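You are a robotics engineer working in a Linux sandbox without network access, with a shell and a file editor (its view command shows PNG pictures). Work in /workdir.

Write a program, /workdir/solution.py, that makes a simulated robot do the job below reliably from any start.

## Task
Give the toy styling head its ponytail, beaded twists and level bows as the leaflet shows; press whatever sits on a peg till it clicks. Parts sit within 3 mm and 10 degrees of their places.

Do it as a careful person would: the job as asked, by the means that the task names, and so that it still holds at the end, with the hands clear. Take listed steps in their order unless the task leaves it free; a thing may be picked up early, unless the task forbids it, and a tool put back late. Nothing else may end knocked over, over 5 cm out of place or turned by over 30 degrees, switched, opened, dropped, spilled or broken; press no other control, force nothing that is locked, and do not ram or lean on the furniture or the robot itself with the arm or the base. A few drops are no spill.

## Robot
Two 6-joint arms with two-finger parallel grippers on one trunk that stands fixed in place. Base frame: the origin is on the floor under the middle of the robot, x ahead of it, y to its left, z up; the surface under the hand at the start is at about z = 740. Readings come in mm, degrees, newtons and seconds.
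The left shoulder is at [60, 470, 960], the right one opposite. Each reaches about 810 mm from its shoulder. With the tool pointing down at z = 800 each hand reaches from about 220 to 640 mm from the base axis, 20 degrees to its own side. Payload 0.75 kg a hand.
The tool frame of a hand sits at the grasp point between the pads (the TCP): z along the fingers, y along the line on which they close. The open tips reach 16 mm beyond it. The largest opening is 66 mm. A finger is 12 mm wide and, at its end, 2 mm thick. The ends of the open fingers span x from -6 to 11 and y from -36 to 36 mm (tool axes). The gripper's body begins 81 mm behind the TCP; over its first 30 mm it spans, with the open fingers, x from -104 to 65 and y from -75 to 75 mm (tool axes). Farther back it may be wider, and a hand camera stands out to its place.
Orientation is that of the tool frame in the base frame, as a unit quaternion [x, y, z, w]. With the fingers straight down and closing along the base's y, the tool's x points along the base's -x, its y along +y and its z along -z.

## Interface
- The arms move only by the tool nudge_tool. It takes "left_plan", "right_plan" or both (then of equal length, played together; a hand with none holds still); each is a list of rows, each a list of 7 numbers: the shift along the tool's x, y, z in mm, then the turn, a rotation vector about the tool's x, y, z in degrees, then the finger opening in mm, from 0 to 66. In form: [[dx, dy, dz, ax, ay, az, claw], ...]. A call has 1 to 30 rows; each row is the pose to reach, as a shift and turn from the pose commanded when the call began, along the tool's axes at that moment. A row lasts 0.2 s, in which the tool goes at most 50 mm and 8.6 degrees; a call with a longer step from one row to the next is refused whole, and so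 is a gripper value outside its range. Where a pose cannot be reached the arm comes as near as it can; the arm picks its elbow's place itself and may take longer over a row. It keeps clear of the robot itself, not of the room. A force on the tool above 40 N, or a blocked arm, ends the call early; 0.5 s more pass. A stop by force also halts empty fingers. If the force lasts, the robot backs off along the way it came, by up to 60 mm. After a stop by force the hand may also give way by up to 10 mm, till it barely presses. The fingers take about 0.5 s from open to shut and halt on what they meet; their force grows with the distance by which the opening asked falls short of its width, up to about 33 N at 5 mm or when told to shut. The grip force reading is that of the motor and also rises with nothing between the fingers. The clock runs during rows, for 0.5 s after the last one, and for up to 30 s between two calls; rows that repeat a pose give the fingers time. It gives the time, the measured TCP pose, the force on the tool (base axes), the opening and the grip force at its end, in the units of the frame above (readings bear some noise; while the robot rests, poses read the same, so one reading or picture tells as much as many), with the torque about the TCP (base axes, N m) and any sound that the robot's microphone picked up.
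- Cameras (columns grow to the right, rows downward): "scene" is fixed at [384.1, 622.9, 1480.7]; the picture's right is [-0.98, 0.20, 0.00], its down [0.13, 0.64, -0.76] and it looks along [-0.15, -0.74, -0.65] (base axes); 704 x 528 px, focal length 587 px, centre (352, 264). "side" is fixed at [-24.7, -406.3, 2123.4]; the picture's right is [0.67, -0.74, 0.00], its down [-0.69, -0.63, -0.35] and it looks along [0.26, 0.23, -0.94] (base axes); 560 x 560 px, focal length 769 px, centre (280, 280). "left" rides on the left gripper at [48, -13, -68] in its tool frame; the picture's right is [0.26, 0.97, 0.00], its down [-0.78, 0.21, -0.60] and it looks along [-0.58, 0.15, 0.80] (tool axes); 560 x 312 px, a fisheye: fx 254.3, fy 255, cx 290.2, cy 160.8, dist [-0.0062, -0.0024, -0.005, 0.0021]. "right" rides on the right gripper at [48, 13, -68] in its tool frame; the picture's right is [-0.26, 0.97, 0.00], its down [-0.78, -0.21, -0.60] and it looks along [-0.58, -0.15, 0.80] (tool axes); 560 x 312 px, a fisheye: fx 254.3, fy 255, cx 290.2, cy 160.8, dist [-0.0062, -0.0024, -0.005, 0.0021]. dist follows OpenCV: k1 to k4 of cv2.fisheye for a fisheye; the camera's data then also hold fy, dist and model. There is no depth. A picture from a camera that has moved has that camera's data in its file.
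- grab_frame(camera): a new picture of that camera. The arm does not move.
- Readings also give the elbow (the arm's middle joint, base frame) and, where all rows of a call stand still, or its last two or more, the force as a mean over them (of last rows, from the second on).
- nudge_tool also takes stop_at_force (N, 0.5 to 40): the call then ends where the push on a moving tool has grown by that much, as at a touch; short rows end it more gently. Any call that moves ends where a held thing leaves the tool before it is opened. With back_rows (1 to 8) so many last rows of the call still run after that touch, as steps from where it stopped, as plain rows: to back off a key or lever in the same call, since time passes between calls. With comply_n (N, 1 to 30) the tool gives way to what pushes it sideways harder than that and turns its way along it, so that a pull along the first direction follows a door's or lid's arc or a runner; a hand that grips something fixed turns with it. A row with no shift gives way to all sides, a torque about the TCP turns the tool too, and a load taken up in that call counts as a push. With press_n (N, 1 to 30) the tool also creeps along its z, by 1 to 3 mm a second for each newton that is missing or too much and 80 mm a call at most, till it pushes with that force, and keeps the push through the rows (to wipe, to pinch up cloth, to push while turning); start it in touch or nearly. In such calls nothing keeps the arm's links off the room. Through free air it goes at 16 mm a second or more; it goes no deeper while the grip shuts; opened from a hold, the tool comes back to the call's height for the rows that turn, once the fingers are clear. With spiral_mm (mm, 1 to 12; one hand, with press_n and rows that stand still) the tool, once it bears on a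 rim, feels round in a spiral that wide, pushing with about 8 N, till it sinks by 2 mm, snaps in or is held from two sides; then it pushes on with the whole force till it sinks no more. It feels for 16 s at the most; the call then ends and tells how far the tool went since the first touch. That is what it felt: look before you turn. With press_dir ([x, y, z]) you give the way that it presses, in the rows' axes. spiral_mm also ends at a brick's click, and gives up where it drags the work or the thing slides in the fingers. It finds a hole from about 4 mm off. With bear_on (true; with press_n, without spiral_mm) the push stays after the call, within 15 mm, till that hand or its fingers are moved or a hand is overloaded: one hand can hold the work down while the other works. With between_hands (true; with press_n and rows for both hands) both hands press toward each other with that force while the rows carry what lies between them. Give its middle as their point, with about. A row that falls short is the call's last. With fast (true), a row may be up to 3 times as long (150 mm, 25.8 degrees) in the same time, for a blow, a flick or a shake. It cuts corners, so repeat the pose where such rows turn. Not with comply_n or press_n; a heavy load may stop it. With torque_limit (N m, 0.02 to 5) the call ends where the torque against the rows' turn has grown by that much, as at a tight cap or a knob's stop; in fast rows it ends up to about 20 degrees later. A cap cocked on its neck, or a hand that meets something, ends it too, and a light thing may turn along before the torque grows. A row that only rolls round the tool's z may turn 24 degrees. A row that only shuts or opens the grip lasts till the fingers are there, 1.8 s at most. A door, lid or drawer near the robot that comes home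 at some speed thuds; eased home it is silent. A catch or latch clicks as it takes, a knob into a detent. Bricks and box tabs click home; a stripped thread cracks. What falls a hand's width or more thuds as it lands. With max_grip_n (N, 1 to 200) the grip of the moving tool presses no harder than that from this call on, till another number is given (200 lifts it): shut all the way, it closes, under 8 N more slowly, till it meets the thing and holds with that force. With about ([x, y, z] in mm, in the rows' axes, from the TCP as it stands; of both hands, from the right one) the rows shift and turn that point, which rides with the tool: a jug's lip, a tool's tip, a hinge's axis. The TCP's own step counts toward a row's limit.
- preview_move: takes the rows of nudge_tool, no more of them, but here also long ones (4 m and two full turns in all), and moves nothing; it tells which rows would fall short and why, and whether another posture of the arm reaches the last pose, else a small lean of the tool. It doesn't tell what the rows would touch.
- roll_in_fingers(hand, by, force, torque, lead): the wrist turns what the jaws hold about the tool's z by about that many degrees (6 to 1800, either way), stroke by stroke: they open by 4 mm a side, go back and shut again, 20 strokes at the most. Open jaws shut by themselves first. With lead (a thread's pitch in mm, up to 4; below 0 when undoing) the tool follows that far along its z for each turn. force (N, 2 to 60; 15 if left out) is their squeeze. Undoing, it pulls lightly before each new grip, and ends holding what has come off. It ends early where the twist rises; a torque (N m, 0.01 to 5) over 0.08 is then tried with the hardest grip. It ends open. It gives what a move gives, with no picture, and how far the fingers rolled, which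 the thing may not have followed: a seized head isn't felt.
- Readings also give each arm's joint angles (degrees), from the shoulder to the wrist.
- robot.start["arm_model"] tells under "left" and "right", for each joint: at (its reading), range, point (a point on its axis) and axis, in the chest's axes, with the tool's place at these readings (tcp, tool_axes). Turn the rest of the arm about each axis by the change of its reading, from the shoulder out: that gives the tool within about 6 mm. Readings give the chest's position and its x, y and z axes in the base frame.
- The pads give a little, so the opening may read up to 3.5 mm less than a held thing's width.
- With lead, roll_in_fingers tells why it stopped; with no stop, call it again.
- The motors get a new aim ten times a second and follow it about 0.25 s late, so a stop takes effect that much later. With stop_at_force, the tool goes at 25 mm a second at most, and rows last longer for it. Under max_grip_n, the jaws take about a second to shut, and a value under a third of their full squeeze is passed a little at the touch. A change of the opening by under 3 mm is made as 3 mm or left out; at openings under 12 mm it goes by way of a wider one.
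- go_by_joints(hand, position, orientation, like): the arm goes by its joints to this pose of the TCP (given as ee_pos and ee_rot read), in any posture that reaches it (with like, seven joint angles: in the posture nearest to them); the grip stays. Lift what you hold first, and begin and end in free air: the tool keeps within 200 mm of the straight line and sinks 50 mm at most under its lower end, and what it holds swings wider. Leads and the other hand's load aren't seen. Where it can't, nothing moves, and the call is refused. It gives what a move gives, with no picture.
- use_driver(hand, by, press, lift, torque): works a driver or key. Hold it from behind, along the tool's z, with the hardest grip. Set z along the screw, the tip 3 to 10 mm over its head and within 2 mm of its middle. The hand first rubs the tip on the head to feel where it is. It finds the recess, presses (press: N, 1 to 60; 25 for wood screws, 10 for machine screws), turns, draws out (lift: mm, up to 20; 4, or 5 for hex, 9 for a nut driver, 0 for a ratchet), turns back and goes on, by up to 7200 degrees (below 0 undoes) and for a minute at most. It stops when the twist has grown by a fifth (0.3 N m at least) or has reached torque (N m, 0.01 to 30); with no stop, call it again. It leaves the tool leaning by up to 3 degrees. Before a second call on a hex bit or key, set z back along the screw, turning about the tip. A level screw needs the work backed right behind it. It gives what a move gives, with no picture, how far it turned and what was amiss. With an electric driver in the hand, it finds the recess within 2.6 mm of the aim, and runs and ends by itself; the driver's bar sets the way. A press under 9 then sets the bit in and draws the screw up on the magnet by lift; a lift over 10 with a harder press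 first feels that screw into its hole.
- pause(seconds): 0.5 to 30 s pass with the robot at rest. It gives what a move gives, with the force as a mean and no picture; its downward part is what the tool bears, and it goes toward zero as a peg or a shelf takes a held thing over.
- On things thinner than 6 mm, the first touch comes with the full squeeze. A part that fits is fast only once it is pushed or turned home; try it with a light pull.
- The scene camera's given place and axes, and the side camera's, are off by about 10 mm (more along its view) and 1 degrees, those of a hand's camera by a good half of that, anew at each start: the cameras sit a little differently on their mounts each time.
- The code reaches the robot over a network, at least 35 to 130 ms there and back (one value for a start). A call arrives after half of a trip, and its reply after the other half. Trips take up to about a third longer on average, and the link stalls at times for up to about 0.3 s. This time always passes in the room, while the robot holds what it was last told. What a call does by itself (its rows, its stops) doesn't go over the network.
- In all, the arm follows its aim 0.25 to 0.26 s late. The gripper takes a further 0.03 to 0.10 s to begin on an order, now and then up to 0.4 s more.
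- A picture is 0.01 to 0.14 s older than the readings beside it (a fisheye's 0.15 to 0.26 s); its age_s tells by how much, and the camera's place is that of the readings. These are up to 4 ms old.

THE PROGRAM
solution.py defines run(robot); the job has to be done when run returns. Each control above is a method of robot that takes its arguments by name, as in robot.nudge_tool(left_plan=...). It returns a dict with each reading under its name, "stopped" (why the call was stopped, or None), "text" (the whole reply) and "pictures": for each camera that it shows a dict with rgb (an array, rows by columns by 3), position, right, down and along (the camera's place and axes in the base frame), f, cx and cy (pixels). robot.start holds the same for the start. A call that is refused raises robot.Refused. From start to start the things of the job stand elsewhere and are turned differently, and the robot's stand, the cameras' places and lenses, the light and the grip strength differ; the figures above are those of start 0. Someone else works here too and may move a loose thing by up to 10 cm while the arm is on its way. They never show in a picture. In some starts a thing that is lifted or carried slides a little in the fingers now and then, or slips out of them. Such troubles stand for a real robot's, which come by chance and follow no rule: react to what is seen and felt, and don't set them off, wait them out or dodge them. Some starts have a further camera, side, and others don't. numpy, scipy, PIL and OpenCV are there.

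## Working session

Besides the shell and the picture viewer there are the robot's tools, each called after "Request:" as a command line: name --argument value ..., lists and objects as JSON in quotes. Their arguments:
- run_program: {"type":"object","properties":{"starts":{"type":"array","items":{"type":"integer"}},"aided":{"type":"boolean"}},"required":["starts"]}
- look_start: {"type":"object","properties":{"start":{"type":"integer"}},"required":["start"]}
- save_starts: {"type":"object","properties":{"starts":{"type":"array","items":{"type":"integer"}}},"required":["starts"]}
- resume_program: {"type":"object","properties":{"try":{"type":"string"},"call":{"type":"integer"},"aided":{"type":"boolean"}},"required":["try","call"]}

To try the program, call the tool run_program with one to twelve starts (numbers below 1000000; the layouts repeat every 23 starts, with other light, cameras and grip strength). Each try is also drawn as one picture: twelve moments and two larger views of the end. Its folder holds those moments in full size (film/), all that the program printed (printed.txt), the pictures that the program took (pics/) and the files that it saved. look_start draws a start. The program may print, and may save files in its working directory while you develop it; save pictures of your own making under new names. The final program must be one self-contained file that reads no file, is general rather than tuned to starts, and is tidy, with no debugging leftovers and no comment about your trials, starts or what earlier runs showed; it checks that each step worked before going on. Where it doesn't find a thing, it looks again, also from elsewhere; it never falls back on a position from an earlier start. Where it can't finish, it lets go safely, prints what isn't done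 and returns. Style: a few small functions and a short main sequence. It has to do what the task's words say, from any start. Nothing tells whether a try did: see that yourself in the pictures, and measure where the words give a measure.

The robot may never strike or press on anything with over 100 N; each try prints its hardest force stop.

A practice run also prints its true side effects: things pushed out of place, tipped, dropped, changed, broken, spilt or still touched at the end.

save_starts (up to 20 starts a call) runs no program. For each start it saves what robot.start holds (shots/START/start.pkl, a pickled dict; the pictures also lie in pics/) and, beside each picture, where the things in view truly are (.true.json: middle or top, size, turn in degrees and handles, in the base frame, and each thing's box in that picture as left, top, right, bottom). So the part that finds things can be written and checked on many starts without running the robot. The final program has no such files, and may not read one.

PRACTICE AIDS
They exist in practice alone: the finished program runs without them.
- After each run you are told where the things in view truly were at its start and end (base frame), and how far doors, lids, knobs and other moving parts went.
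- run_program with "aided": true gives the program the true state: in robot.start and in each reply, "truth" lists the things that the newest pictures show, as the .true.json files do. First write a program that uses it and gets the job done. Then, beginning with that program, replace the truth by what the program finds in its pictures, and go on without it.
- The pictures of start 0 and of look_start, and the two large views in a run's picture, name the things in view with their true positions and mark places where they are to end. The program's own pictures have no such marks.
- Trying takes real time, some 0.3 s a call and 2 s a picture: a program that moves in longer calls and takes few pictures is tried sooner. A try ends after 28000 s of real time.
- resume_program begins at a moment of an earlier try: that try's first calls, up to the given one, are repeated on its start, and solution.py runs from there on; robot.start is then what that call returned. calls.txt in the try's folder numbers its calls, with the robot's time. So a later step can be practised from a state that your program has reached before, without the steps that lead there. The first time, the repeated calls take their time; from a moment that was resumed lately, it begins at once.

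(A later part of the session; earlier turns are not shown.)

```bash
cd /workdir && sed -n 1,420p solution.py
```

```text
"""Dress the toy styling head as its leaflet shows.

The hand cameras find the head and the parts by their outlines. One Kalman filter keeps their poses
together with the errors of the arms, so that a held part can be lined up with its pin by sight.
Poses are 4 x 4 matrices; lengths are in mm, angles in degrees.
"""
from contextlib import suppress
from itertools import product
from typing import NamedTuple

import cv2
import numpy as np
from scipy.spatial.transform import Rotation

TABLE = 740.0
UP = np.array([0.0, 0.0, 1.0])
RAD = np.pi / 180
inv = np.linalg.inv
norm = np.linalg.norm


class Setback(Exception):
    """Something went wrong that another try may mend."""


class Stuck(Exception):
    """A step cannot be finished."""


# ---------------------------------------------------------------- poses

def unit(v):
    return np.asarray(v, float) / (norm(v, axis=-1, keepdims=True) + 1e-12)


def shift(x=0.0, y=0.0, z=0.0):
    poses = np.tile(np.eye(4), np.broadcast(x, y, z).shape + (1, 1))
    poses[..., 0, 3], poses[..., 1, 3], poses[..., 2, 3] = x, y, z
    return poses


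def turn(axis, angle):
    j, k = {'x': (1, 2), 'y': (2, 0), 'z': (0, 1)}[axis]
    cos, sin = np.cos(np.radians(angle)), np.sin(np.radians(angle))
    poses = np.tile(np.eye(4), np.shape(angle) + (1, 1))
    poses[..., j, j], poses[..., j, k], poses[..., k, j], poses[..., k, k] = cos, -sin, sin, cos
    return poses


def frame(origin, z, x):
    """The pose at origin with this z axis, and its x axis as near to x as can be."""
    z = unit(z)
    y = unit(np.cross(z, x))
    return np.r_[np.c_[np.cross(y, z), y, z, origin], [[0, 0, 0, 1]]]


def to_pose(vector):
    pose = shift(*vector[:3])
    pose[:3, :3] = Rotation.from_rotvec(vector[3:], degrees=True).as_matrix()
    return pose


def to_vector(pose):
    return np.r_[pose[:3, 3], Rotation.from_matrix(pose[:3, :3]).as_rotvec(degrees=True)]


def apply(pose, points):
    return points @ np.swapaxes(pose[..., :3, :3], -1, -2) + pose[..., None, :3, 3]


def adjoint(pose):
    """Carries a small shift and turn from the pose's own axes to those it is given in."""
    axes = pose[:3, :3]
    return np.block([[axes, RAD * np.cross(pose[:3, 3], axes.T).T], [np.zeros((3, 3)), axes]])


# ---------------------------------------------------------------- arm kinematics

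SIDES = {'left': -1, 'right': 1}
LOWEST = np.array([-30, -60, 32, -168, 15, -170])
HIGHEST = np.array([120, 70.2, 165, 168, 121, 170])


def shoulder(side):
    return np.array([60, -470 * side, 960])


def links(side, q):
    """The frames after each joint, and that of the tool, for joint angles q."""
    q = np.moveaxis(q, -1, 0)
    frames = [shift(*shoulder(side)) @ turn('z', side * q[0])]
    for move in (turn('y', q[1]), shift(59.5, 0, 300) @ turn('y', q[2]), shift(z=300) @ turn('z', side * q[3]),
                 turn('y', q[4]), turn('z', side * q[5]), shift(z=199.7)):
        frames.append(frames[-1] @ move)
    return frames


def forward(side, q):
    return links(side, q)[-1]


def jacobian(side, q):
    """How the tool moves, in its own axes, for a degree of each joint."""
    *frames, tool = links(side, q)
    return np.array([adjoint(inv(tool) @ link)[:, column] * sign for link, column, sign
                     in zip(frames, (5, 4, 4, 5, 4, 5), (side, 1, 1, side, 1, side))]).T


def inverse(side, tool):
    """Joint angles for a tool pose; the elbow is straight where the pose is out of reach."""
    x, y, z = np.moveaxis(tool[..., :3, 3] - 199.7 * tool[..., :3, 2] - shoulder(side), -1, 0)
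    upper, crank = np.hypot(59.5, 300), np.arctan2(59.5, 300)
    bend = np.arccos(np.clip((x * x + y * y + z * z - upper ** 2 - 300 ** 2) / (600 * upper), -1, 1))
    lean = np.arctan2(np.hypot(x, y), z) - np.arctan2(300 * np.sin(bend), upper + 300 * np.cos(bend))
    swing = np.arctan2(y, x)
    wrist = turn('y', -(lean + bend) / RAD) @ turn('z', -swing / RAD) @ tool
    return np.stack([side * swing, lean - crank, bend + crank,
                     side * np.arctan2(wrist[..., 1, 2], wrist[..., 0, 2]),
                     np.arccos(np.clip(wrist[..., 2, 2], -1, 1)),
                     side * np.arctan2(wrist[..., 2, 1], -wrist[..., 2, 0])], -1) / RAD


def gravity(side, q):
    """The torque of the arm's own weight on each joint, N m."""
    *frames, tool = links(side, q)
    masses = [(1, 0.9, frames[1] @ [30, 0, 150, 1]), (2, 0.9, frames[2] @ [0, 0, 150, 1]),
              (4, 0.3, tool @ [0, 0, -133, 1]), (5, 0.6, tool @ [-20, 0, -100, 1])]
    axes = [link[:3, column] * sign for link, column, sign
            in zip(frames, (2, 1, 1, 2, 1, 2), (side, 1, 1, side, 1, side))]
    return np.array([sum(mass * np.cross(UP, at[:3] - frames[j][:3, 3]) @ axes[j]
                         for link, mass, at in masses if link >= j) for j in range(6)]) * 9.81e-3


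# ---------------------------------------------------------------- shapes

def corners(x, y, z):
    return np.array(list(product(x, y, z)), float)


def lathe(profile, sides=40):
    around = np.arange(sides) * 2 * np.pi / sides
    return np.concatenate([np.c_[r * np.cos(around), r * np.sin(around), np.full(sides, z)] for z, r in profile])


def drum(radius, bottom, top, edge=0.5, sides=40):
    arc = [(edge * (1 - np.sin(a)), radius - edge * (1 - np.cos(a))) for a in np.linspace(0, np.pi / 2, 4)]
    return lathe([(bottom + z, r) for z, r in arc] + [(top - z, r) for z, r in arc], sides)


def ball(radius, height, sides=40):
    """A ball with its middle at this height, cut off at z = 0."""
    arc = np.linspace(-np.arcsin(min(height / radius, 1)), np.pi / 2, sides // 2 + 1)
    return lathe([(height + radius * np.sin(a), radius * np.cos(a)) for a in arc], sides)


# Points of the finger pads, best first: off their middle line, and back from their tips.
PAD = np.array([(0, 11), (0, 9), (0, 7), (0, 5.5), (1.5, 5), (-1.5, 5), (0, 4), (2.2, 4), (-2.2, 4),
                (0, 3), (3, 3), (-3, 3), (3.5, 2), (-3.5, 2)])


class Hold(NamedTuple):
    """A place where the fingers can close on a part, along the y axis of this frame."""
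    place: np.ndarray
    width: float
    opening: float          # of the fingers before they close
    skew: float             # how far askew they may close
    firm: bool = True       # whether the part can be pressed home so, or only be moved
    pads: np.ndarray = PAD  # where on the fingers it may come to lie


class Shape(NamedTuple):
    """A part, with its origin at the mouth of its hole and z along the hole."""
    pieces: list                    # convex pieces: (colour, points)
    spheres: list                   # the room it takes up: (x, y, z, radius)
    holds: list = []
    rest: np.ndarray = np.eye(4)    # how it lies on the mat
    round: bool = True              # whether any turn about z is as good as another
    ball: bool = False              # whether the fingers fail to set it square as they close
    other_rests: list = []

    @property
    def lies(self):
        return self.rest[2, 2] < 0.5


def upright_holds(height, width):
    return [Hold(shift(z=height), width, width + 12, 8), Hold(shift(z=height), width, width + 6, 21, False)]


def bead(colour):
    """The side of a white bead takes on the colour of the mat, so its lit top is looked for as well."""
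    top = [('lit', lathe([(14.1, 9.7), (15, 8.8), (15.3, 7.6)]))] if colour == 'white' else []
    return Shape(top + [(colour, drum(10, 0, 15.3, 2.4))], [(0, 0, 7.6, 11)], upright_holds(8.5, 20))


def bobble(colour):
    return Shape([(colour, ball(12.06, 9.4))], [(0, 0, 9.4, 12)], upright_holds(9.4, 24), ball=True)


def hoop(colour, radius, height, edge):
    spheres = [(*p, height / 2 + 1) for p in lathe([(height / 2, radius - height / 2)], 8)]
    return Shape([(colour, drum(radius, 0, height, edge))], spheres, upright_holds(height / 2 + 1, 2 * radius))


def twist(colour):
    pieces = [(colour, drum(10.2, 0, 18.2, 1.7)), ('hair', drum(3.9, 18.2, 50.2)), ('white', drum(2.56, 50.2, 59.8))]
    spheres = [(0, 0, 9, 12)] + [(0, 0, z, 5) for z in (24, 32, 40, 48, 56)]
    holds = [Hold(shift(z=10.5), 20.4, 32, 15), Hold(shift(z=9), 20.4, 34, 57, False)]
    holds += [Hold(shift(z=z), 7.8, 30, 51, False) for z in (34, 46)] + [Hold(shift(z=35), 7.8, 15, 12, False)]
    level, on_its_tip = shift(-20, 0, 10.2) @ turn('y', 90), shift(-20, 0, 13.1) @ turn('y', 100.2)
    return Shape(pieces, spheres, holds, level, other_rests=[on_its_tip])


def stem():
    """Besides across, it can be held end to end: with its pin, or with the fingertips short of that."""
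    pieces = [('hair', drum(9.7, 0, 40.2, 3.9)), ('hair', drum(13, 0, 4.7)), ('white', drum(2.5, 40.2, 47.6))]
    spheres = [(0, 0, 6, 14), (0, 0, 20, 11), (0, 0, 32, 11), (0, 0, 44, 3)]
    holds = [Hold(shift(z=18), 19.4, 32, 15), Hold(shift(z=29), 19.4, 32, 15), Hold(shift(z=27), 19.4, 42, 45, False),
             Hold(shift(z=23.8) @ turn('x', 90), 47.6, 58, 15, False),
             Hold(shift(z=20.1) @ turn('x', 90), 40.2, 51, 24, False, np.array([(0, -3)]))]
    return Shape(pieces, spheres, holds, shift(-20, 0, 12.95) @ turn('y', 95))


def bow():
    wing = np.concatenate([drum(3.6, 0, 12, 1, 16) + [x, y, 0] for x, y in ((4.9, 15.4), (-4.9, 15.4), (0.5, 5), (-0.5, 5))])
    pieces = [('green', drum(6.3, 0, 15.4, 1.5)), ('green', wing), ('green', wing * [1, -1, 1])]
    holds = [Hold(shift(z=7), 38, 50, 0)] + [Hold(shift(z=7) @ turn('z', spin), 17, 36, 12, False) for spin in (60, 90, 120)]
    return Shape(pieces, [(0, y, 7, 9) for y in (-12, 0, 12)], holds, round=False)


def peg(x, z, azimuth, elevation, distance):
    """The seat of a peg on the head: z along the pin, y level."""
    return shift(x, 0, z) @ turn('z', azimuth) @ turn('y', 90 - elevation) @ shift(z=distance)


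CROWN = shift(0.4, 0, 163.2)
PINK_PEG, BLUE_PEG = (peg(1.6, 105.7, azimuth, 40.5, 56.7) for azimuth in (80.9, -80.9))
LEFT_PEG, RIGHT_PEG = (peg(-5.7, 103, azimuth, 33.9, 56.45) for azimuth in (141.9, -141.9))


def styling_head():
    """The head, with its origin on the table and its face toward -x."""
    pieces = [('hair', (ball(1, 1, 64) - UP) * [61.6, 56.7, 64.5] + [0.5, 0, 96.1]),
              ('lilac', drum(67.3, -4, 11, 4, 64)), (None, drum(22, 10, 60))]
    spheres = [(0, 0, 96, 61.5), (0, 0, 25, 30), (-58, 0, 80, 10)] + [(*p, 9) for p in lathe([(4, 59)], 24)]
    for side in (1, -1):
        pieces += [(None, ball(14, 88, 12) + [0, 50 * side, 0]), (None, drum(14, 0, 5, sides=8) + [0, 68 * side, 0])]
        spheres += [(0, 50 * side, 88, 14), (0, 72 * side, 0, 12)]
    for colour, seat, radius in (('hair', CROWN, 11.9), ('pink', PINK_PEG, 8.9), ('blue', BLUE_PEG, 8.9),
                                 ('green', LEFT_PEG, 6.9), ('green', RIGHT_PEG, 6.9)):
        pieces += [(colour, apply(seat, drum(radius, -3.8, 0))), (colour, apply(seat, drum(2.9, 0, 8.2, 0.8)))]
        spheres.append((*(seat @ [0, 0, 3, 1])[:3], 6))
    return Shape(pieces, spheres, rest=shift(z=0.8), round=False)


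SHAPES = {'head': styling_head(), 'stem': stem(), 'bow': bow(),
          'scrunchie': hoop('pink', 22.5, 14.6, 5.6), 'ring': hoop('yellow', 16.65, 12, 3.2),
          'puff': Shape([('hair', ball(27, 20))], [(0, 0, 20, 27)], upright_holds(20, 54), ball=True),
          'pink twist': twist('pink'), 'blue twist': twist('blue'),
          'white bead': bead('white'), 'purple bead': bead('purple'),
          'pink bobble': bobble('pink'), 'blue bobble': bobble('blue')}


class Step(NamedTuple):
    part: str
    onto: str
    seat: np.ndarray    # the part's place on what carries it
    travel: float       # from the tip of the pin down to the seat
    clicks: bool


STEPS = [Step('stem', 'head', CROWN, 8.2, True),
         Step('scrunchie', 'stem', shift(z=4.7), 42.9, False),
         Step('ring', 'stem', shift(z=19.3), 28.3, False),
         Step('puff', 'stem', shift(z=40.2), 7.4, True),
         Step('pink twist', 'head', PINK_PEG, 8.2, True),
         Step('blue twist', 'head', BLUE_PEG, 8.2, True),
         Step('white bead', 'pink twist', shift(z=18.2), 41.6, False),
         Step('white bead', 'blue twist', shift(z=18.2), 41.6, False),
         Step('purple bead', 'pink twist', shift(z=33.5), 26.3, False),
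         Step('purple bead', 'blue twist', shift(z=33.5), 26.3, False),
         Step('pink bobble', 'pink twist', shift(z=52), 8.2, True),
         Step('blue bobble', 'blue twist', shift(z=52), 8.2, True),
         Step('bow', 'head', LEFT_PEG, 8.2, True),
         Step('bow', 'head', RIGHT_PEG, 8.2, True)]


# Places behind the head where the foot of the leaflet's easel may stand, and how its sheet leans back from there.
EASELS = np.array([shift(x, y) @ turn('z', yaw) @ turn('y', 28.5)
                   for x, y, yaw in product(range(115, 190, 3), range(-150, -90, 6), range(-4, 5))])


def finger_pieces(gap, side):
    """A finger in the tool's frame: the tip, whose outline is exact, and what hides the view behind it."""
    tip = np.r_[corners((-2.22, 7.62), (-0.13, 1.77), [16]), corners((-14.65, 15.11), (3.13, 16.53), [-20])]
    rear = [np.r_[corners((-9.5, 15.5), (-0.6, 17), [-16]), corners((-19, 10), (-0.6, 14), [-62])],
            np.r_[corners((5, 15.5), (6, 17), [-16]), corners((5, 24), (12, 32), [-50])],
            apply(shift(17, 0, -56) @ turn('x', -90), lathe([(5.5, 11.5), (32, 11.5)], 12))]
    return [(colour, (points + [0, gap / 2, 0]) * [1, side, 1])
            for colour, points in [('dark', tip)] + [(None, points) for points in rear]]


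def camera_mount(side):
    return frame([47, 12 * side, -67.5], [-0.5768, -0.153 * side, 0.8024], [-0.2565 * side, 0.9665, 0])


# ---------------------------------------------------------------- pictures

HUES = {'blue': (211, 20, 0.36), 'green': (176, 18, 0.38), 'pink': (322, 28, 0.24),     # hue, its spread,
        'purple': (259, 20, 0.36), 'yellow': (59, 17, 0.38), 'lilac': (253, 28, 0.13)}  # least saturation
CONTRAST = np.array([[0.25, 0.25, 0.25], [0.7, -0.7, 0], [-0.4, -0.4, 0.8]], np.float32)


def ramp(value, zero, one):
    return np.clip((value - zero) / (one - zero), 0, 1)


def morph(image, operation, size):
    return cv2.morphologyEx(image, operation, np.ones((size, size)))


def colour_maps(rgb):
    """For each colour, how surely each pixel has it."""
    smooth = cv2.GaussianBlur(rgb.astype(np.float32), (0, 0), 0.7)
    hue, saturation, value = cv2.split(cv2.cvtColor(smooth, cv2.COLOR_RGB2HSV))
    red, green, blue = cv2.split(smooth)
    maps = {name: ramp(abs((hue - middle + 180) % 360 - 180), spread + 4, spread - 4)
            * ramp(saturation, least - 0.05, least + 0.05) * ramp(value * saturation, 14, 26)
            for name, (middle, spread, least) in HUES.items()}
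    light, drab = value / float(np.percentile(value, 80)), ramp(value * saturation, 45, 30)
    burnt = ramp(value, 244, 250)   # overexposed colours look paler than they are
    greenness = (green - (red + blue) / 2) / (green + 10) * (1 + 3 * morph(burnt, cv2.MORPH_OPEN, 19))
    maps['mat'] = ramp(greenness, 0.07, 0.11) * ramp(value, 45, 70) * (1 - maps['green'])
    maps['lilac'] = np.maximum(maps['lilac'], burnt * (1 - maps['mat']))
    maps['dark'] = ramp(light, 0.62, 0.5) * (1 - maps['mat']) * drab
    maps['white'] = ramp(greenness, 0.11, 0.07) * ramp(light, 0.45, 0.6) * ramp(saturation, 0.27, 0.2)
    maps['lit'] = 1.35 * maps['white'] * (1 - morph(burnt, cv2.MORPH_ERODE, 19))
    # Hair is warmer than a shadow on the mat. A thin strand takes on the mat's tint, but is far darker.
    coolness, mat = (green - red) / (green + 10), maps['mat'] > 0.9
    warm = ramp(coolness / max(float(np.median(coolness[mat])) if mat.sum() > 2000 else 0.2, 0.1), 0.85, 0.55)
    strand = ramp(green / (morph(green, cv2.MORPH_CLOSE, 11) + 1), 0.62, 0.5)
    maps['hair'] = np.maximum(maps['dark'] * warm, strand * drab)
    return maps


def sample(image, pixels):
    return cv2.remap(image, pixels.astype(np.float32), None, cv2.INTER_LINEAR, borderMode=cv2.BORDER_REPLICATE)


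class Picture:
    """A picture of a hand's fisheye camera."""

    def __init__(self, shot):
        self.maps = colour_maps(shot['rgb'])
        self.contrast = shot['rgb'].astype(np.float32) @ CONTRAST.T
        self.size = np.array(shot['rgb'].shape[1::-1])
        self.focal, self.centre = np.array([shot['f'], shot['fy']]), np.array([shot['cx'], shot['cy']])
        self.lens = np.r_[shot['dist'][::-1], 1]

    def project(self, points):
        aside = norm(points[..., :2], axis=-1, keepdims=True) + 1e-9
        angle = np.arctan2(aside, points[..., 2:])
        return self.centre + self.focal * points[..., :2] / aside * angle * np.polyval(self.lens, angle ** 2)

    def slope(self, points):
        """How the pixels of these points move with them: n x 2 x 3."""
        return np.stack([self.project(points + d) - self.project(points - d) for d in np.eye(3) / 20], -1) * 10

    def ray(self, pixel):
        aside = (pixel - self.centre) / self.focal
        angle = norm(aside) / np.polyval(self.lens, norm(aside) ** 2)
        return np.r_[np.sin(angle) * unit(aside), np.cos(angle)]

    def shows(self, pixels, border=5):
        inside = ((pixels > border) & (pixels < self.size - 1 - border)).all(-1)
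        return inside & (norm(pixels - self.centre, axis=-1) < 267 - border)


class Outline(NamedTuple):
    """Points on the outline of one piece."""
    colour: str
    points: np.ndarray      # in the camera's frame
    pixels: np.ndarray
    normals: np.ndarray     # outward, in the picture
    probe: float            # how many pixels to either side the colour is looked for

    def only(self, keep):
        return self._replace(points=self.points[keep], pixels=self.pixels[keep], normals=self.normals[keep])


def outline_of(picture, colour, points):
    """The whole outline of a convex piece, given in the camera's frame; None if it is out of sight."""
    middle = points.mean(0)
    facing = points @ frame(middle, middle, [1, 0.01, 0.02])[:3, :3]
    if middle[2] < 10 or facing[:, 2].min() < 2:
        return None
    flat = (facing[:, :2] / facing[:, 2:] * picture.focal).astype(np.float32)
    hull = cv2.convexHull(flat, returnPoints=False)[:, 0]
    hull = np.r_[hull, hull[0]]
    along = np.r_[0, np.cumsum(norm(np.diff(flat[hull], axis=0), axis=1))]
    stops = np.linspace(0, along[-1], int(np.clip(along[-1] / 3, 12, 120)), endpoint=False)
    rim = np.stack([np.interp(stops, along, c) for c in points[hull].T], 1)
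    pixels = picture.project(rim)
    normals = unit(np.roll(pixels, -1, 0) - np.roll(pixels, 1, 0))[:, ::-1] * [1, -1]
    thickness = 4 * cv2.contourArea(flat[hull]) / along[-1]
    return Outline(colour, rim, pixels, normals, np.clip(thickness / 8, 1.5, 5))


def count(outlines):
    return sum(len(o.pixels) for o in outlines)


def fill(image, outline, value):
    cv2.fillPoly(image, [np.round(outline.pixels * 16).astype(np.int32)], value, shift=4)


def visible_parts(picture, outlines, hidden):
    """Cuts each outline down to where no nearer piece hides it and another colour lies beside it."""
    order = np.argsort([-norm(o.points, axis=1).mean() for o in outlines])
    ranks = np.zeros(picture.size[::-1], np.int32)
```

```bash
cd /workdir && sed -n 420,850p solution.py
```

```text
    ranks = np.zeros(picture.size[::-1], np.int32)
    for rank, k in enumerate(order, 1):
        fill(ranks, outlines[k], rank)
    ranks[hidden > 0] = len(order) + 1
    colours = np.array([''] + [outlines[k].colour or '' for k in order] + [''])
    cut = list(outlines)
    for rank, k in enumerate(order, 1):
        o = outlines[k]
        across = o.pixels + o.normals * np.array([-2.5, -1.5, 1.5, 3.5])[:, None, None]
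        found = ranks[tuple(np.clip(np.round(across).astype(int), 0, picture.size - 1).T[::-1])]
        alike = colours[found] == o.colour
        keep = (alike & (found <= rank))[:, :2].all(1) & (~alike & (found < rank))[:, 2:].all(1)
        cut[k] = o.only(keep & picture.shows(o.pixels))
    return cut


def best_shift(picture, outlines, spread):
    """The shift, within this covariance, at which the outlines fit the colours best, and that fit (0 to 1).

    A fit stays low where hair is lacking, for only its hair tells a twist from a bobble.
    """
    steps = 1.5 * np.arange(-32, 33)
    shifts = np.stack(np.meshgrid(steps, steps), -1).reshape(-1, 2)
    surprise = np.einsum('ni,ij,nj->n', shifts, inv(spread + np.eye(2)), shifts) / 12
    shifts, surprise = shifts[surprise < 1], surprise[surprise < 1]
    fit, limit = 0, 1
    for o in outlines:
        inside, outside = (sample(picture.maps[o.colour], o.pixels + shifts[:, None] + k * o.probe * o.normals) for k in (-1, 1))
        fit += np.maximum(inside - outside, 0).sum(1)
        if o.colour == 'hair' and len(o.pixels) >= 8:
            limit = np.minimum(limit, inside.mean(1) + 0.25)
    fit = np.minimum(fit / count(outlines), limit)
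    best = np.argmax(fit - 0.15 * surprise)
    return shifts[best], fit[best]


def find_edges(picture, outline, offset, reach):
    """How far along its normal the true edge lies from each outline point, and where one was found at all."""
    steps = np.arange(-reach - 4, reach + 4.01, 0.5)
    lines = outline.pixels[:, None] + offset + outline.normals[:, None] * steps[:, None]
    beside = [lines + k * outline.normals[:, None, ::-1] * [1, -1] for k in (-1, 0, 1)]
    colour, contrast = (sum(sample(image, at) for at in beside) / 3
                        for image in (picture.maps[outline.colour], picture.contrast))
    total, k, rows = np.cumsum(colour, 1), np.arange(8, len(steps) - 8), np.arange(len(lines))
    drop = (total[:, k - 2] - total[:, k - 7] - total[:, k + 6] + total[:, k + 1]) / 5
    best = np.argmax(drop - 0.25 * abs(steps[k]) / max(reach, 3), 1)
    edge = steps[k[best]]
    for _ in range(2):
        middle = np.clip(np.round((edge - steps[0]) * 2).astype(int), 6, len(steps) - 7)
        window = contrast[rows[:, None], middle[:, None] + np.arange(-6, 7)]
        outer = window[:, -3:].mean(1, keepdims=True)
        change = window[:, :3].mean(1, keepdims=True) - outer
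        strength = (change ** 2).sum(2) + 1e-6
        inside = np.clip(((window[:, 2:-2] - outer) * change).sum(2) / strength, -0.1, 1.1)
        edge = steps[middle] + (inside.sum(1) - 4.5) / 2
    found = (drop[rows, best] > 0.55) & (strength[:, 0] > 18 ** 2) & (abs(edge) <= reach + 0.5)
    return edge + outline.normals @ offset, found


def blobs(picture, colour, hidden):
    """The middle and the area of each patch of this colour."""
    mask = morph(((picture.maps[colour] > 0.5) & (hidden == 0)).astype(np.uint8), cv2.MORPH_OPEN, 2)
    contours, _ = cv2.findContours(mask, cv2.RETR_LIST, cv2.CHAIN_APPROX_SIMPLE)
    moments = [cv2.moments(c) for c in contours if cv2.contourArea(c, True) < -25]
    return [(np.array([m['m10'], m['m01']]) / m['m00'] - 0.5, m['m00']) for m in moments]


# ---------------------------------------------------------------- what is where

SEEN = 0.45                     # the least fit of an outline that counts as a sighting
SURE = 0.85                     # and as one beyond doubt
MOVED = [25, 25, 0, 0, 0, 15]   # the doubt about a part that may have been moved on the mat
SLID = [3, 0.3, 3, 1, 8, 1]     # and about one that may have slid in the fingers


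class Body:
    """A frame whose pose in its parent's frame (None: the room) is uncertain."""

    def __init__(self, name, parent=None, pose=np.eye(4)):
        self.name, self.parent, self.pose = name, parent, pose
        self.shape = SHAPES.get(name)
        self.pieces = self.shape.pieces if self.shape else []
        self.slot = None        # its six rows of the covariance
        self.known = False      # whether it is thought to be at its pose
        self.fit = None         # how well the last picture bore that out; None if it was not in view
        self.in_view = 0.0      # how much of its outline that picture could show

    def points(self):
        return np.concatenate([points for _, points in self.pieces])

    def local(self):
        return self.pose, np.eye(6)

    def correct(self, change):
        self.pose = self.pose @ to_pose(change)

    def place(self):
        return self.local()[0] if self.parent is None else self.parent.place() @ self.local()[0]

    def sensitivity(self, size):
        """How the errors of all bodies move this one, in its own axes."""
        pose, own = self.local()
        rows = np.zeros((6, size)) if self.parent is None else adjoint(inv(pose)) @ self.parent.sensitivity(size)
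        rows[:, self.slot] += own
        return rows


class Joints(Body):
    """An arm, whose joints stand at their readings plus unknown offsets."""

    def __init__(self, side):
        super().__init__('joints')
        self.side, self.reading, self.offsets = side, np.zeros(6), np.zeros(6)

    def local(self):
        q = self.reading + self.offsets
        return forward(self.side, q), jacobian(self.side, q)

    def correct(self, change):
        self.offsets = self.offsets + change


class World:
    """An iterated Kalman filter over all bodies."""

    def __init__(self):
        self.bodies, self.covariance = [], np.zeros((0, 0))
        self.things = [self.add(Body(name)) for name in ['head'] + [step.part for step in STEPS]]
        self.head, *self.parts = self.things
        self.easel_votes = np.zeros(len(EASELS))

    def add(self, body, doubt=np.ones(6)):
        body.slot = slice(len(self.covariance), len(self.covariance) + 6)
        self.bodies.append(body)
        self.covariance = np.pad(self.covariance, (0, 6))
        self.loosen(body, doubt)
        return body

    def loosen(self, body, doubt, axes=np.eye(4)):
        """Adds doubt about three shifts and three turns; axes is the body's pose in the frame they refer to."""
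        scale = np.kron(np.eye(2), axes[:3, :3].T) * doubt
        self.covariance[body.slot, body.slot] += scale @ scale.T

    def fade(self, body, share):
        self.covariance[body.slot] *= share
        self.covariance[:, body.slot] *= share

    def put(self, body, parent, pose, doubt):
        """Starts a body afresh; the doubt is along the parent's axes."""
        body.parent, body.pose, body.known = parent, pose, True
        self.fade(body, 0)
        self.loosen(body, doubt, pose)

    def lose(self, part):
        part.parent, part.known = None, False

    def missing(self):
        return [body for body in self.things if not body.known]

    def held(self, holder):
        """The parts that this body carries; those of None lie loose on the mat."""
        return [part for part in self.parts if part.known and part.parent is holder]

    def easel(self):
        return self.head.pose @ EASELS[self.easel_votes.argmax()]

    def vote_for_easel(self, camera, picture):
        """Credits each place of the easel at which the lower rim of the sheet would part white from mat."""
        rims = [np.r_[corners([0], np.arange(-200, 201, 16), [inset]), corners([0], (inset - 210, 210 - inset), (6, 14, 22, 30))]
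                for inset in (3, -3)]
        inside, outside = (picture.project(apply(inv(camera.place()) @ self.head.pose @ EASELS, rim)) for rim in rims)
        edge = sample(picture.maps['white'], inside) * sample(picture.maps['mat'], outside)
        self.easel_votes += (edge * picture.shows(inside)).sum(1)

    def view(self, camera, picture, bodies):
        """The visible outlines of these (body, pose) pairs and of the hand's fingers, and what the fingers hide."""
        hidden, rear = np.zeros((2, *picture.size[::-1]), np.uint8)
        eye = inv(camera.place())
        tips = outlines_at(picture, eye, [(finger, finger.place()) for finger in camera.fingers])
        for _, o in tips:
            fill(hidden, o, 1)
            if not o.colour:
                fill(rear, o, 1)
        hidden, outlines = cv2.dilate(hidden, np.ones((3, 3))), {}
        for pairs, mask in (([(finger, o) for finger, o in tips if o.colour], cv2.dilate(rear, np.ones((7, 7)))),
                            (outlines_at(picture, eye, bodies), hidden)):
            for (body, _), o in zip(pairs, visible_parts(picture, [o for _, o in pairs], mask)):
                if o.colour and len(o.pixels) >= 3:
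                    outlines.setdefault(body, []).append(o)
        return outlines, hidden

    def observe(self, camera, picture, movable=None):
        """Corrects all poses by one picture. movable is a body that may have shifted, and its doubt if so."""
        size = len(self.covariance)
        spread, moved = self.covariance, np.zeros(size)
        for reach in (5, 3, 2):
            outlines, _ = self.view(camera, picture, [(b, b.place()) for b in self.things if b.known])
            eye, eye_rows, evidence = inv(camera.place()), camera.sensitivity(size), []
            for body in self.bodies:
                body.fit = None
                if count(outlines.get(body, [])) < 8 or (body in camera.fingers and self.held(camera.parent)):
                    continue
                seen_at = eye @ body.place()
                whole = outline_of(picture, None, apply(seen_at, body.points()))
                body.in_view = count(outlines[body]) / len(whole.pixels) if whole else 0
                rows = body.sensitivity(size) - adjoint(inv(seen_at)) @ eye_rows
                middle = np.concatenate([o.points for o in outlines[body]]).mean(0, keepdims=True)
                drift = np.concatenate([edge_slopes(picture, seen_at, middle, n[None]) for n in np.eye(2)]) @ rows
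                offset, body.fit = best_shift(picture, outlines[body], drift @ spread @ drift.T)
                if movable and body is movable[0] and reach == 5:
                    offset = self.follow(*movable, picture, outlines[body], drift, offset)
                if body.fit > (0.8 if body in camera.fingers else 0.3 if body.parent else SEEN):
                    evidence += [(rows, *e) for o in outlines[body] for e in edge_evidence(picture, seen_at, o, offset, reach)]
            change, spread = solve(evidence, inv(self.covariance), moved, reach)
            moved += change
            for body in self.bodies:
                body.correct(change[body.slot])
        self.covariance = (spread + spread.T) / 2

    def follow(self, body, doubt, picture, outlines, drift, offset):
        """Looks farther afield for a body, and lets it go there if it fits clearly better."""
        before = self.covariance.copy()
        self.loosen(body, doubt, body.pose)
        farther, fit = best_shift(picture, outlines, drift @ self.covariance @ drift.T)
        if fit > body.fit + 0.08 and (fit > SURE or not body.parent):
            body.fit = fit
            return farther
        self.covariance = before
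        return offset

    def fit_at(self, camera, picture, part, place):
        outlines = self.view(camera, picture, [(part, place)])[0].get(part, [])
        return best_shift(picture, outlines, 25 * np.eye(2))[1] if count(outlines) > 20 else 0

    def swivel(self, camera, picture, part):
        """Lets a held part turn about the line between the fingers if it fits clearly better so."""
        if self.fit_at(camera, picture, part, part.place()) < 0.6:
            poses = shift(2.7, 0, 10) @ turn('y', np.arange(-60, 61, 6)) @ shift(-2.7, 0, -10) @ part.pose
            fits = [self.fit_at(camera, picture, part, place) for place in part.parent.place() @ poses]
            if max(fits) > SURE:
                self.put(part, part.parent, poses[np.argmax(fits)], SLID)

    def rethink(self, camera, picture, part):
        """Lets a lying part rest in another way, or end for end, if it fits better so. Tells whether it did."""
        spot = key_centre(part, part.pose)
        yaw = np.arctan2(part.pose[1, 2], part.pose[0, 2]) / RAD
        poses = [resting(part, rest, spot, yaw + end) for rest in [part.shape.rest] + part.shape.other_rests for end in (0, 180)]
        fit, pose = max(((self.fit_at(camera, picture, part, pose), pose) for pose in poses
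                         if pose[:3, 2] @ part.pose[:3, 2] < np.cos(5 * RAD)), key=lambda guess: guess[0])
        better = fit > self.fit_at(camera, picture, part, part.pose) + 0.08
        if better:
            self.put(part, None, frame(pose[:3, 3], pose[:3, 2], part.pose[:3, 0]), [3, 3, 0.2, 0.2, 0.2, 8])
        return better

    def discover(self, camera, picture):
        """Looks anew for what is missing, and for loose parts that fit badly. Tells whether it found any."""
        if not self.head.known:
            return self.find(camera, picture, self.head)
        doubtful = [p for p in self.held(None) if p.fit is not None and p.fit < SURE and p.in_view > 0.75]
        for part in doubtful:
            part.known = part.fit > SEEN or norm((part.pose - camera.place())[:3, 3]) > 330
        wanted = sorted(self.missing() + [p for p in doubtful if p.known], key=lambda part: not part.shape.lies)
        return any([self.find(camera, picture, part) for part in wanted])

    def find(self, camera, picture, body):
        _, hidden = self.view(camera, picture, [])
        guesses = [guess_pose(picture, camera.place(), hidden, body, pixel, area)
                   for pixel, area in blobs(picture, body.pieces[0][0], hidden)]
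        for fit, pose in sorted(filter(None, guesses), key=lambda guess: -guess[0]):
            rivals = [p for p in self.held(None) if p is not body and overlap(p, body, pose)]
            if body.known and (fit < body.fit + 0.1 or (body.fit > SEEN and norm((pose - body.pose)[:3, 3]) > 60)):
                continue
            if not all((body.shape.lies and not rival.shape.lies) or (rival.shape.lies == body.shape.lies and fit > (rival.fit or 1) + 0.1)
                       for rival in rivals):
                continue
            if self.on_mat(camera, picture, body, pose):
                for rival in rivals:
                    rival.known = False
                self.put(body, None, pose, [12, 12, 0.2, 0.2, 0.2, 8 if body.shape.lies or not body.shape.round else 0.1])
                return True
        return False

    def on_mat(self, camera, picture, body, pose):
        """Whether a body at this pose would stand clear of the head, with the mat round it."""
        fixed = [(b, b.place()) for b in self.things if b.known and (b.parent or b not in self.parts)]
        alone, among = (self.view(camera, picture, others + [(body, pose)])[0].get(body, []) for others in ([], fixed))
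        if count(among) <= 0.7 * count(alone):
            return False
        around = np.concatenate([o.pixels + (o.probe + 2) * o.normals for o in among])
        return sample(picture.maps['mat'], around[None]).mean() > (0.3 if body is self.head else 0.6)


def outlines_at(picture, eye, bodies):
    pairs = [(body, outline_of(picture, c, apply(eye @ pose, p))) for body, pose in bodies for c, p in body.pieces]
    return [(body, o) for body, o in pairs if o]


def key_centre(body, pose):
    """The middle of the piece by whose colour a body is looked for."""
    key = apply(pose, body.pieces[0][1])
    return (key.min(0) + key.max(0)) / 2


def resting(body, rest, spot, yaw):
    return shift(*spot[:2], TABLE) @ turn('z', yaw) @ shift(*-key_centre(body, rest)[:2]) @ rest


def guess_pose(picture, eye, hidden, body, pixel, area):
    """How well the body, at rest on the table, can explain a patch of its colour, and at what pose; or None."""
    drop = TABLE + key_centre(body, body.shape.rest)[2] - eye[2, 3]

    def behind(pixel, yaw):
        ray = eye[:3, :3] @ picture.ray(pixel)
        return resting(body, body.shape.rest, eye[:3, 3] + ray * drop / min(ray[2], -0.1), yaw)

    pose = behind(pixel, 0)
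    whole = outline_of(picture, None, apply(inv(eye) @ pose, body.pieces[0][1]))
    if not (whole and 150 < pose[0, 3] < 720 and abs(pose[1, 3]) < 560):
        return None
    expected = cv2.contourArea(whole.pixels.astype(np.float32))
    if not 0.45 < area / expected < (4.5 if body.name in ('bow', 'white bead') else 1.7):
        return None
    best = 0, 0, 0, 0
    for yaw in range(0, 360, 10) if body.shape.lies else range(0, 180, 15) if body.name == 'bow' else [0]:
        outlines = [outline_of(picture, c, apply(inv(eye) @ behind(pixel, yaw), p)) for c, p in body.pieces if c]
        if all(outlines):
            clear = share_in_view(picture, outlines, hidden)
            outlines = [o for o in visible_parts(picture, outlines, hidden) if len(o.pixels)]
            if count([o for o in outlines if o.colour == 'hair' or not body.shape.lies]) >= 8:
                offset, fit = best_shift(picture, outlines, np.eye(2) * max(area, expected) / 150)
                best = max(best, (fit * clear, clear, yaw, offset), key=lambda guess: guess[0])
    fit, clear, yaw, offset = best
    return (fit, behind(pixel + offset, yaw)) if fit > 0.55 and clear > 0.75 + 0.15 * body.shape.lies else None


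def share_in_view(picture, outlines, hidden):
    pixels = np.concatenate([o.pixels for o in outlines])
    return (picture.shows(pixels) & (sample(hidden, pixels[None])[0] == 0)).mean()


def spheres_of(body, pose):
    spheres = np.array(body.shape.spheres, float)
    return np.c_[apply(pose, spheres[:, :3]), spheres[:, 3]]


def overlap(body, other, other_pose):
    a, b = spheres_of(body, body.place())[:, None], spheres_of(other, other_pose)
    return (norm(a[..., :3] - b[:, :3], axis=-1) < 0.8 * (a[..., 3] + b[:, 3])).any()


def edge_slopes(picture, seen_at, points, normals):
    """How far these points move along these normals of the picture when their body shifts or turns."""
    push = np.einsum('ni,nij->nj', normals, picture.slope(points)) @ seen_at[:3, :3]
    return np.c_[push, RAD * np.cross(apply(inv(seen_at), points), push)]


def edge_evidence(picture, seen_at, outline, offset, reach):
    """The edges found along an outline, with the errors they share: a swelling and a shift of the whole piece."""
    misses, found = find_edges(picture, outline, offset, reach)
    if found.sum() < 3:
        return []
    o = outline.only(found)
    shared = 0.15 + 0.1 * picture.focal[0] / norm(o.points, axis=1).mean() + 0.002 * len(outline.pixels)
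    return [(edge_slopes(picture, seen_at, o.points, o.normals), misses[found],
             np.c_[np.full(len(o.pixels), 1.5), o.normals] * shared)]


def solve(evidence, prior, moved, reach):
    """The change of all poses that best fits the edges, paying little heed to stray ones, and its covariance."""
    change = None
    for tolerance in (None, reach / 2, reach / 3, reach / 3):
        information, pull = prior.copy(), -prior @ moved
        for rows, slopes, misses, shared in evidence:
            weights = np.full(len(misses), min(4.0, 120 / len(misses)))
            if tolerance:
                weights /= 1 + ((misses - slopes @ (rows @ change)) / tolerance) ** 2
            terms = np.c_[slopes, misses, shared]
            sums = terms.T @ (terms * weights[:, None])
            sums = sums[:7, :7] - sums[:7, 7:] @ inv(np.eye(3) + sums[7:, 7:]) @ sums[7:, :7]
            information += rows.T @ sums[:6, :6] @ rows
            pull += rows.T @ sums[:6, 6]
        change = np.linalg.solve(information, pull)
    return change, inv(information)


# ---------------------------------------------------------------- planning

TILTS = {False: (-50, -44, -38, -28, -14, 0, 10, 20, 28, 36, 44),
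         True: (-140, -130, -120, -105, -90, -82, -75, -60, -50, -40, -20, 0, 20, 50, 60, 75, 90, 105, 120, 135)}
HOVER = 45      # distance from which a part is looked at and taken
THIN = 5        # spheres this small stand for a strand or pin, which the open fingers have to miss
STANDOFF = 25   # distance from the tip of a pin at which a part is lined up
# The robot refuses to bring these spheres round its gripper any nearer to the edge (x, z) of its stand.
GUARD = np.array([(0, 52, -86, 38), (0, -52, -86, 38), (-93, 0, -113, 34), (-46, 0, -117, 40), (57, 0, -82, 19), (0, 0, -152, 48),
                  (0, 0, -197, 50), (0, 37, -49, 40), (0, -37, -49, 40), (0, 34, 11, 17), (0, -34, 11, 17)], float)
STAND = (169, 829)


def obstacles(world, leave_out=()):
    """Spheres that fill the arms' bases, all things that have been seen, and the easel and wall behind the head."""
    spheres = [[(60, y, z, 90) for y in (-470, 470) for z in (860, 930)]]
    if world.head.known:
        easel = world.easel()
        sheet = apply(easel, corners([37], np.arange(-180, 181, 30), np.arange(0, 271, 30)))
        edges = apply(easel, np.r_[corners([11], (-210, 210), np.arange(0, 291, 15)), corners([11], np.arange(-195, 196, 15), [288])])
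        spheres += [[(*p, 40) for p in sheet], [(*p, 14) for p in edges], [(easel[0, 3] + 190 + 1e6, 0, TABLE, 1e6)]]
    spheres += [spheres_of(b, b.place()) for b in world.things if b.known and b not in leave_out]
    return np.concatenate(spheres)


def gripper_boxes(opening):
    """The gripper as boxes in the tool's frame: (low corner, high corner, the room it should be left)."""
    boxes = [((-22, -76, -102), (24, 76, -66), 3), ((-114, -24, -143), (22, 24, -92), 4),
             ((24, -26, -96), (67, 26, -68), 3), ((-48, -48, -230), (48, 48, -138), 4)]
    for x0, x1, thickness, z0, z1, room in ((-2.5, 8, 3.5, 12, 16, 0), (-4.5, 10, 5.7, 6, 12, 0), (-7.5, 12.5, 10.7, -6, 6, 0),
                                            (-13, 16, 17.5, -22, -6, 0), (-18, 24, 25, -34, -22, 1), (-23, 30, 36, -70, -34, 1)):
        boxes += [((x0, opening / 2, z0), (x1, opening / 2 + thickness, z1), room),
                  ((x0, -opening / 2 - thickness, z0), (x1, -opening / 2, z1), room)]
    return boxes


def fingertip_height(tools, opening):
    reach = opening / 2 + 2
    return apply(tools, corners((-2.5, 8), (-reach, reach), [16]))[..., 2].min(-1) - TABLE


def box_clearance(frames, boxes, spheres):
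    """For each frame, how far its boxes stay from all spheres, up to 30 mm."""
    centres = apply(inv(frames), spheres[:, :3])
    lows, highs, _ = zip(*boxes)
    near = norm(np.clip(centres, np.min(lows, 0), np.max(highs, 0)) - centres, axis=-1) < spheres[:, 3] + 35
```

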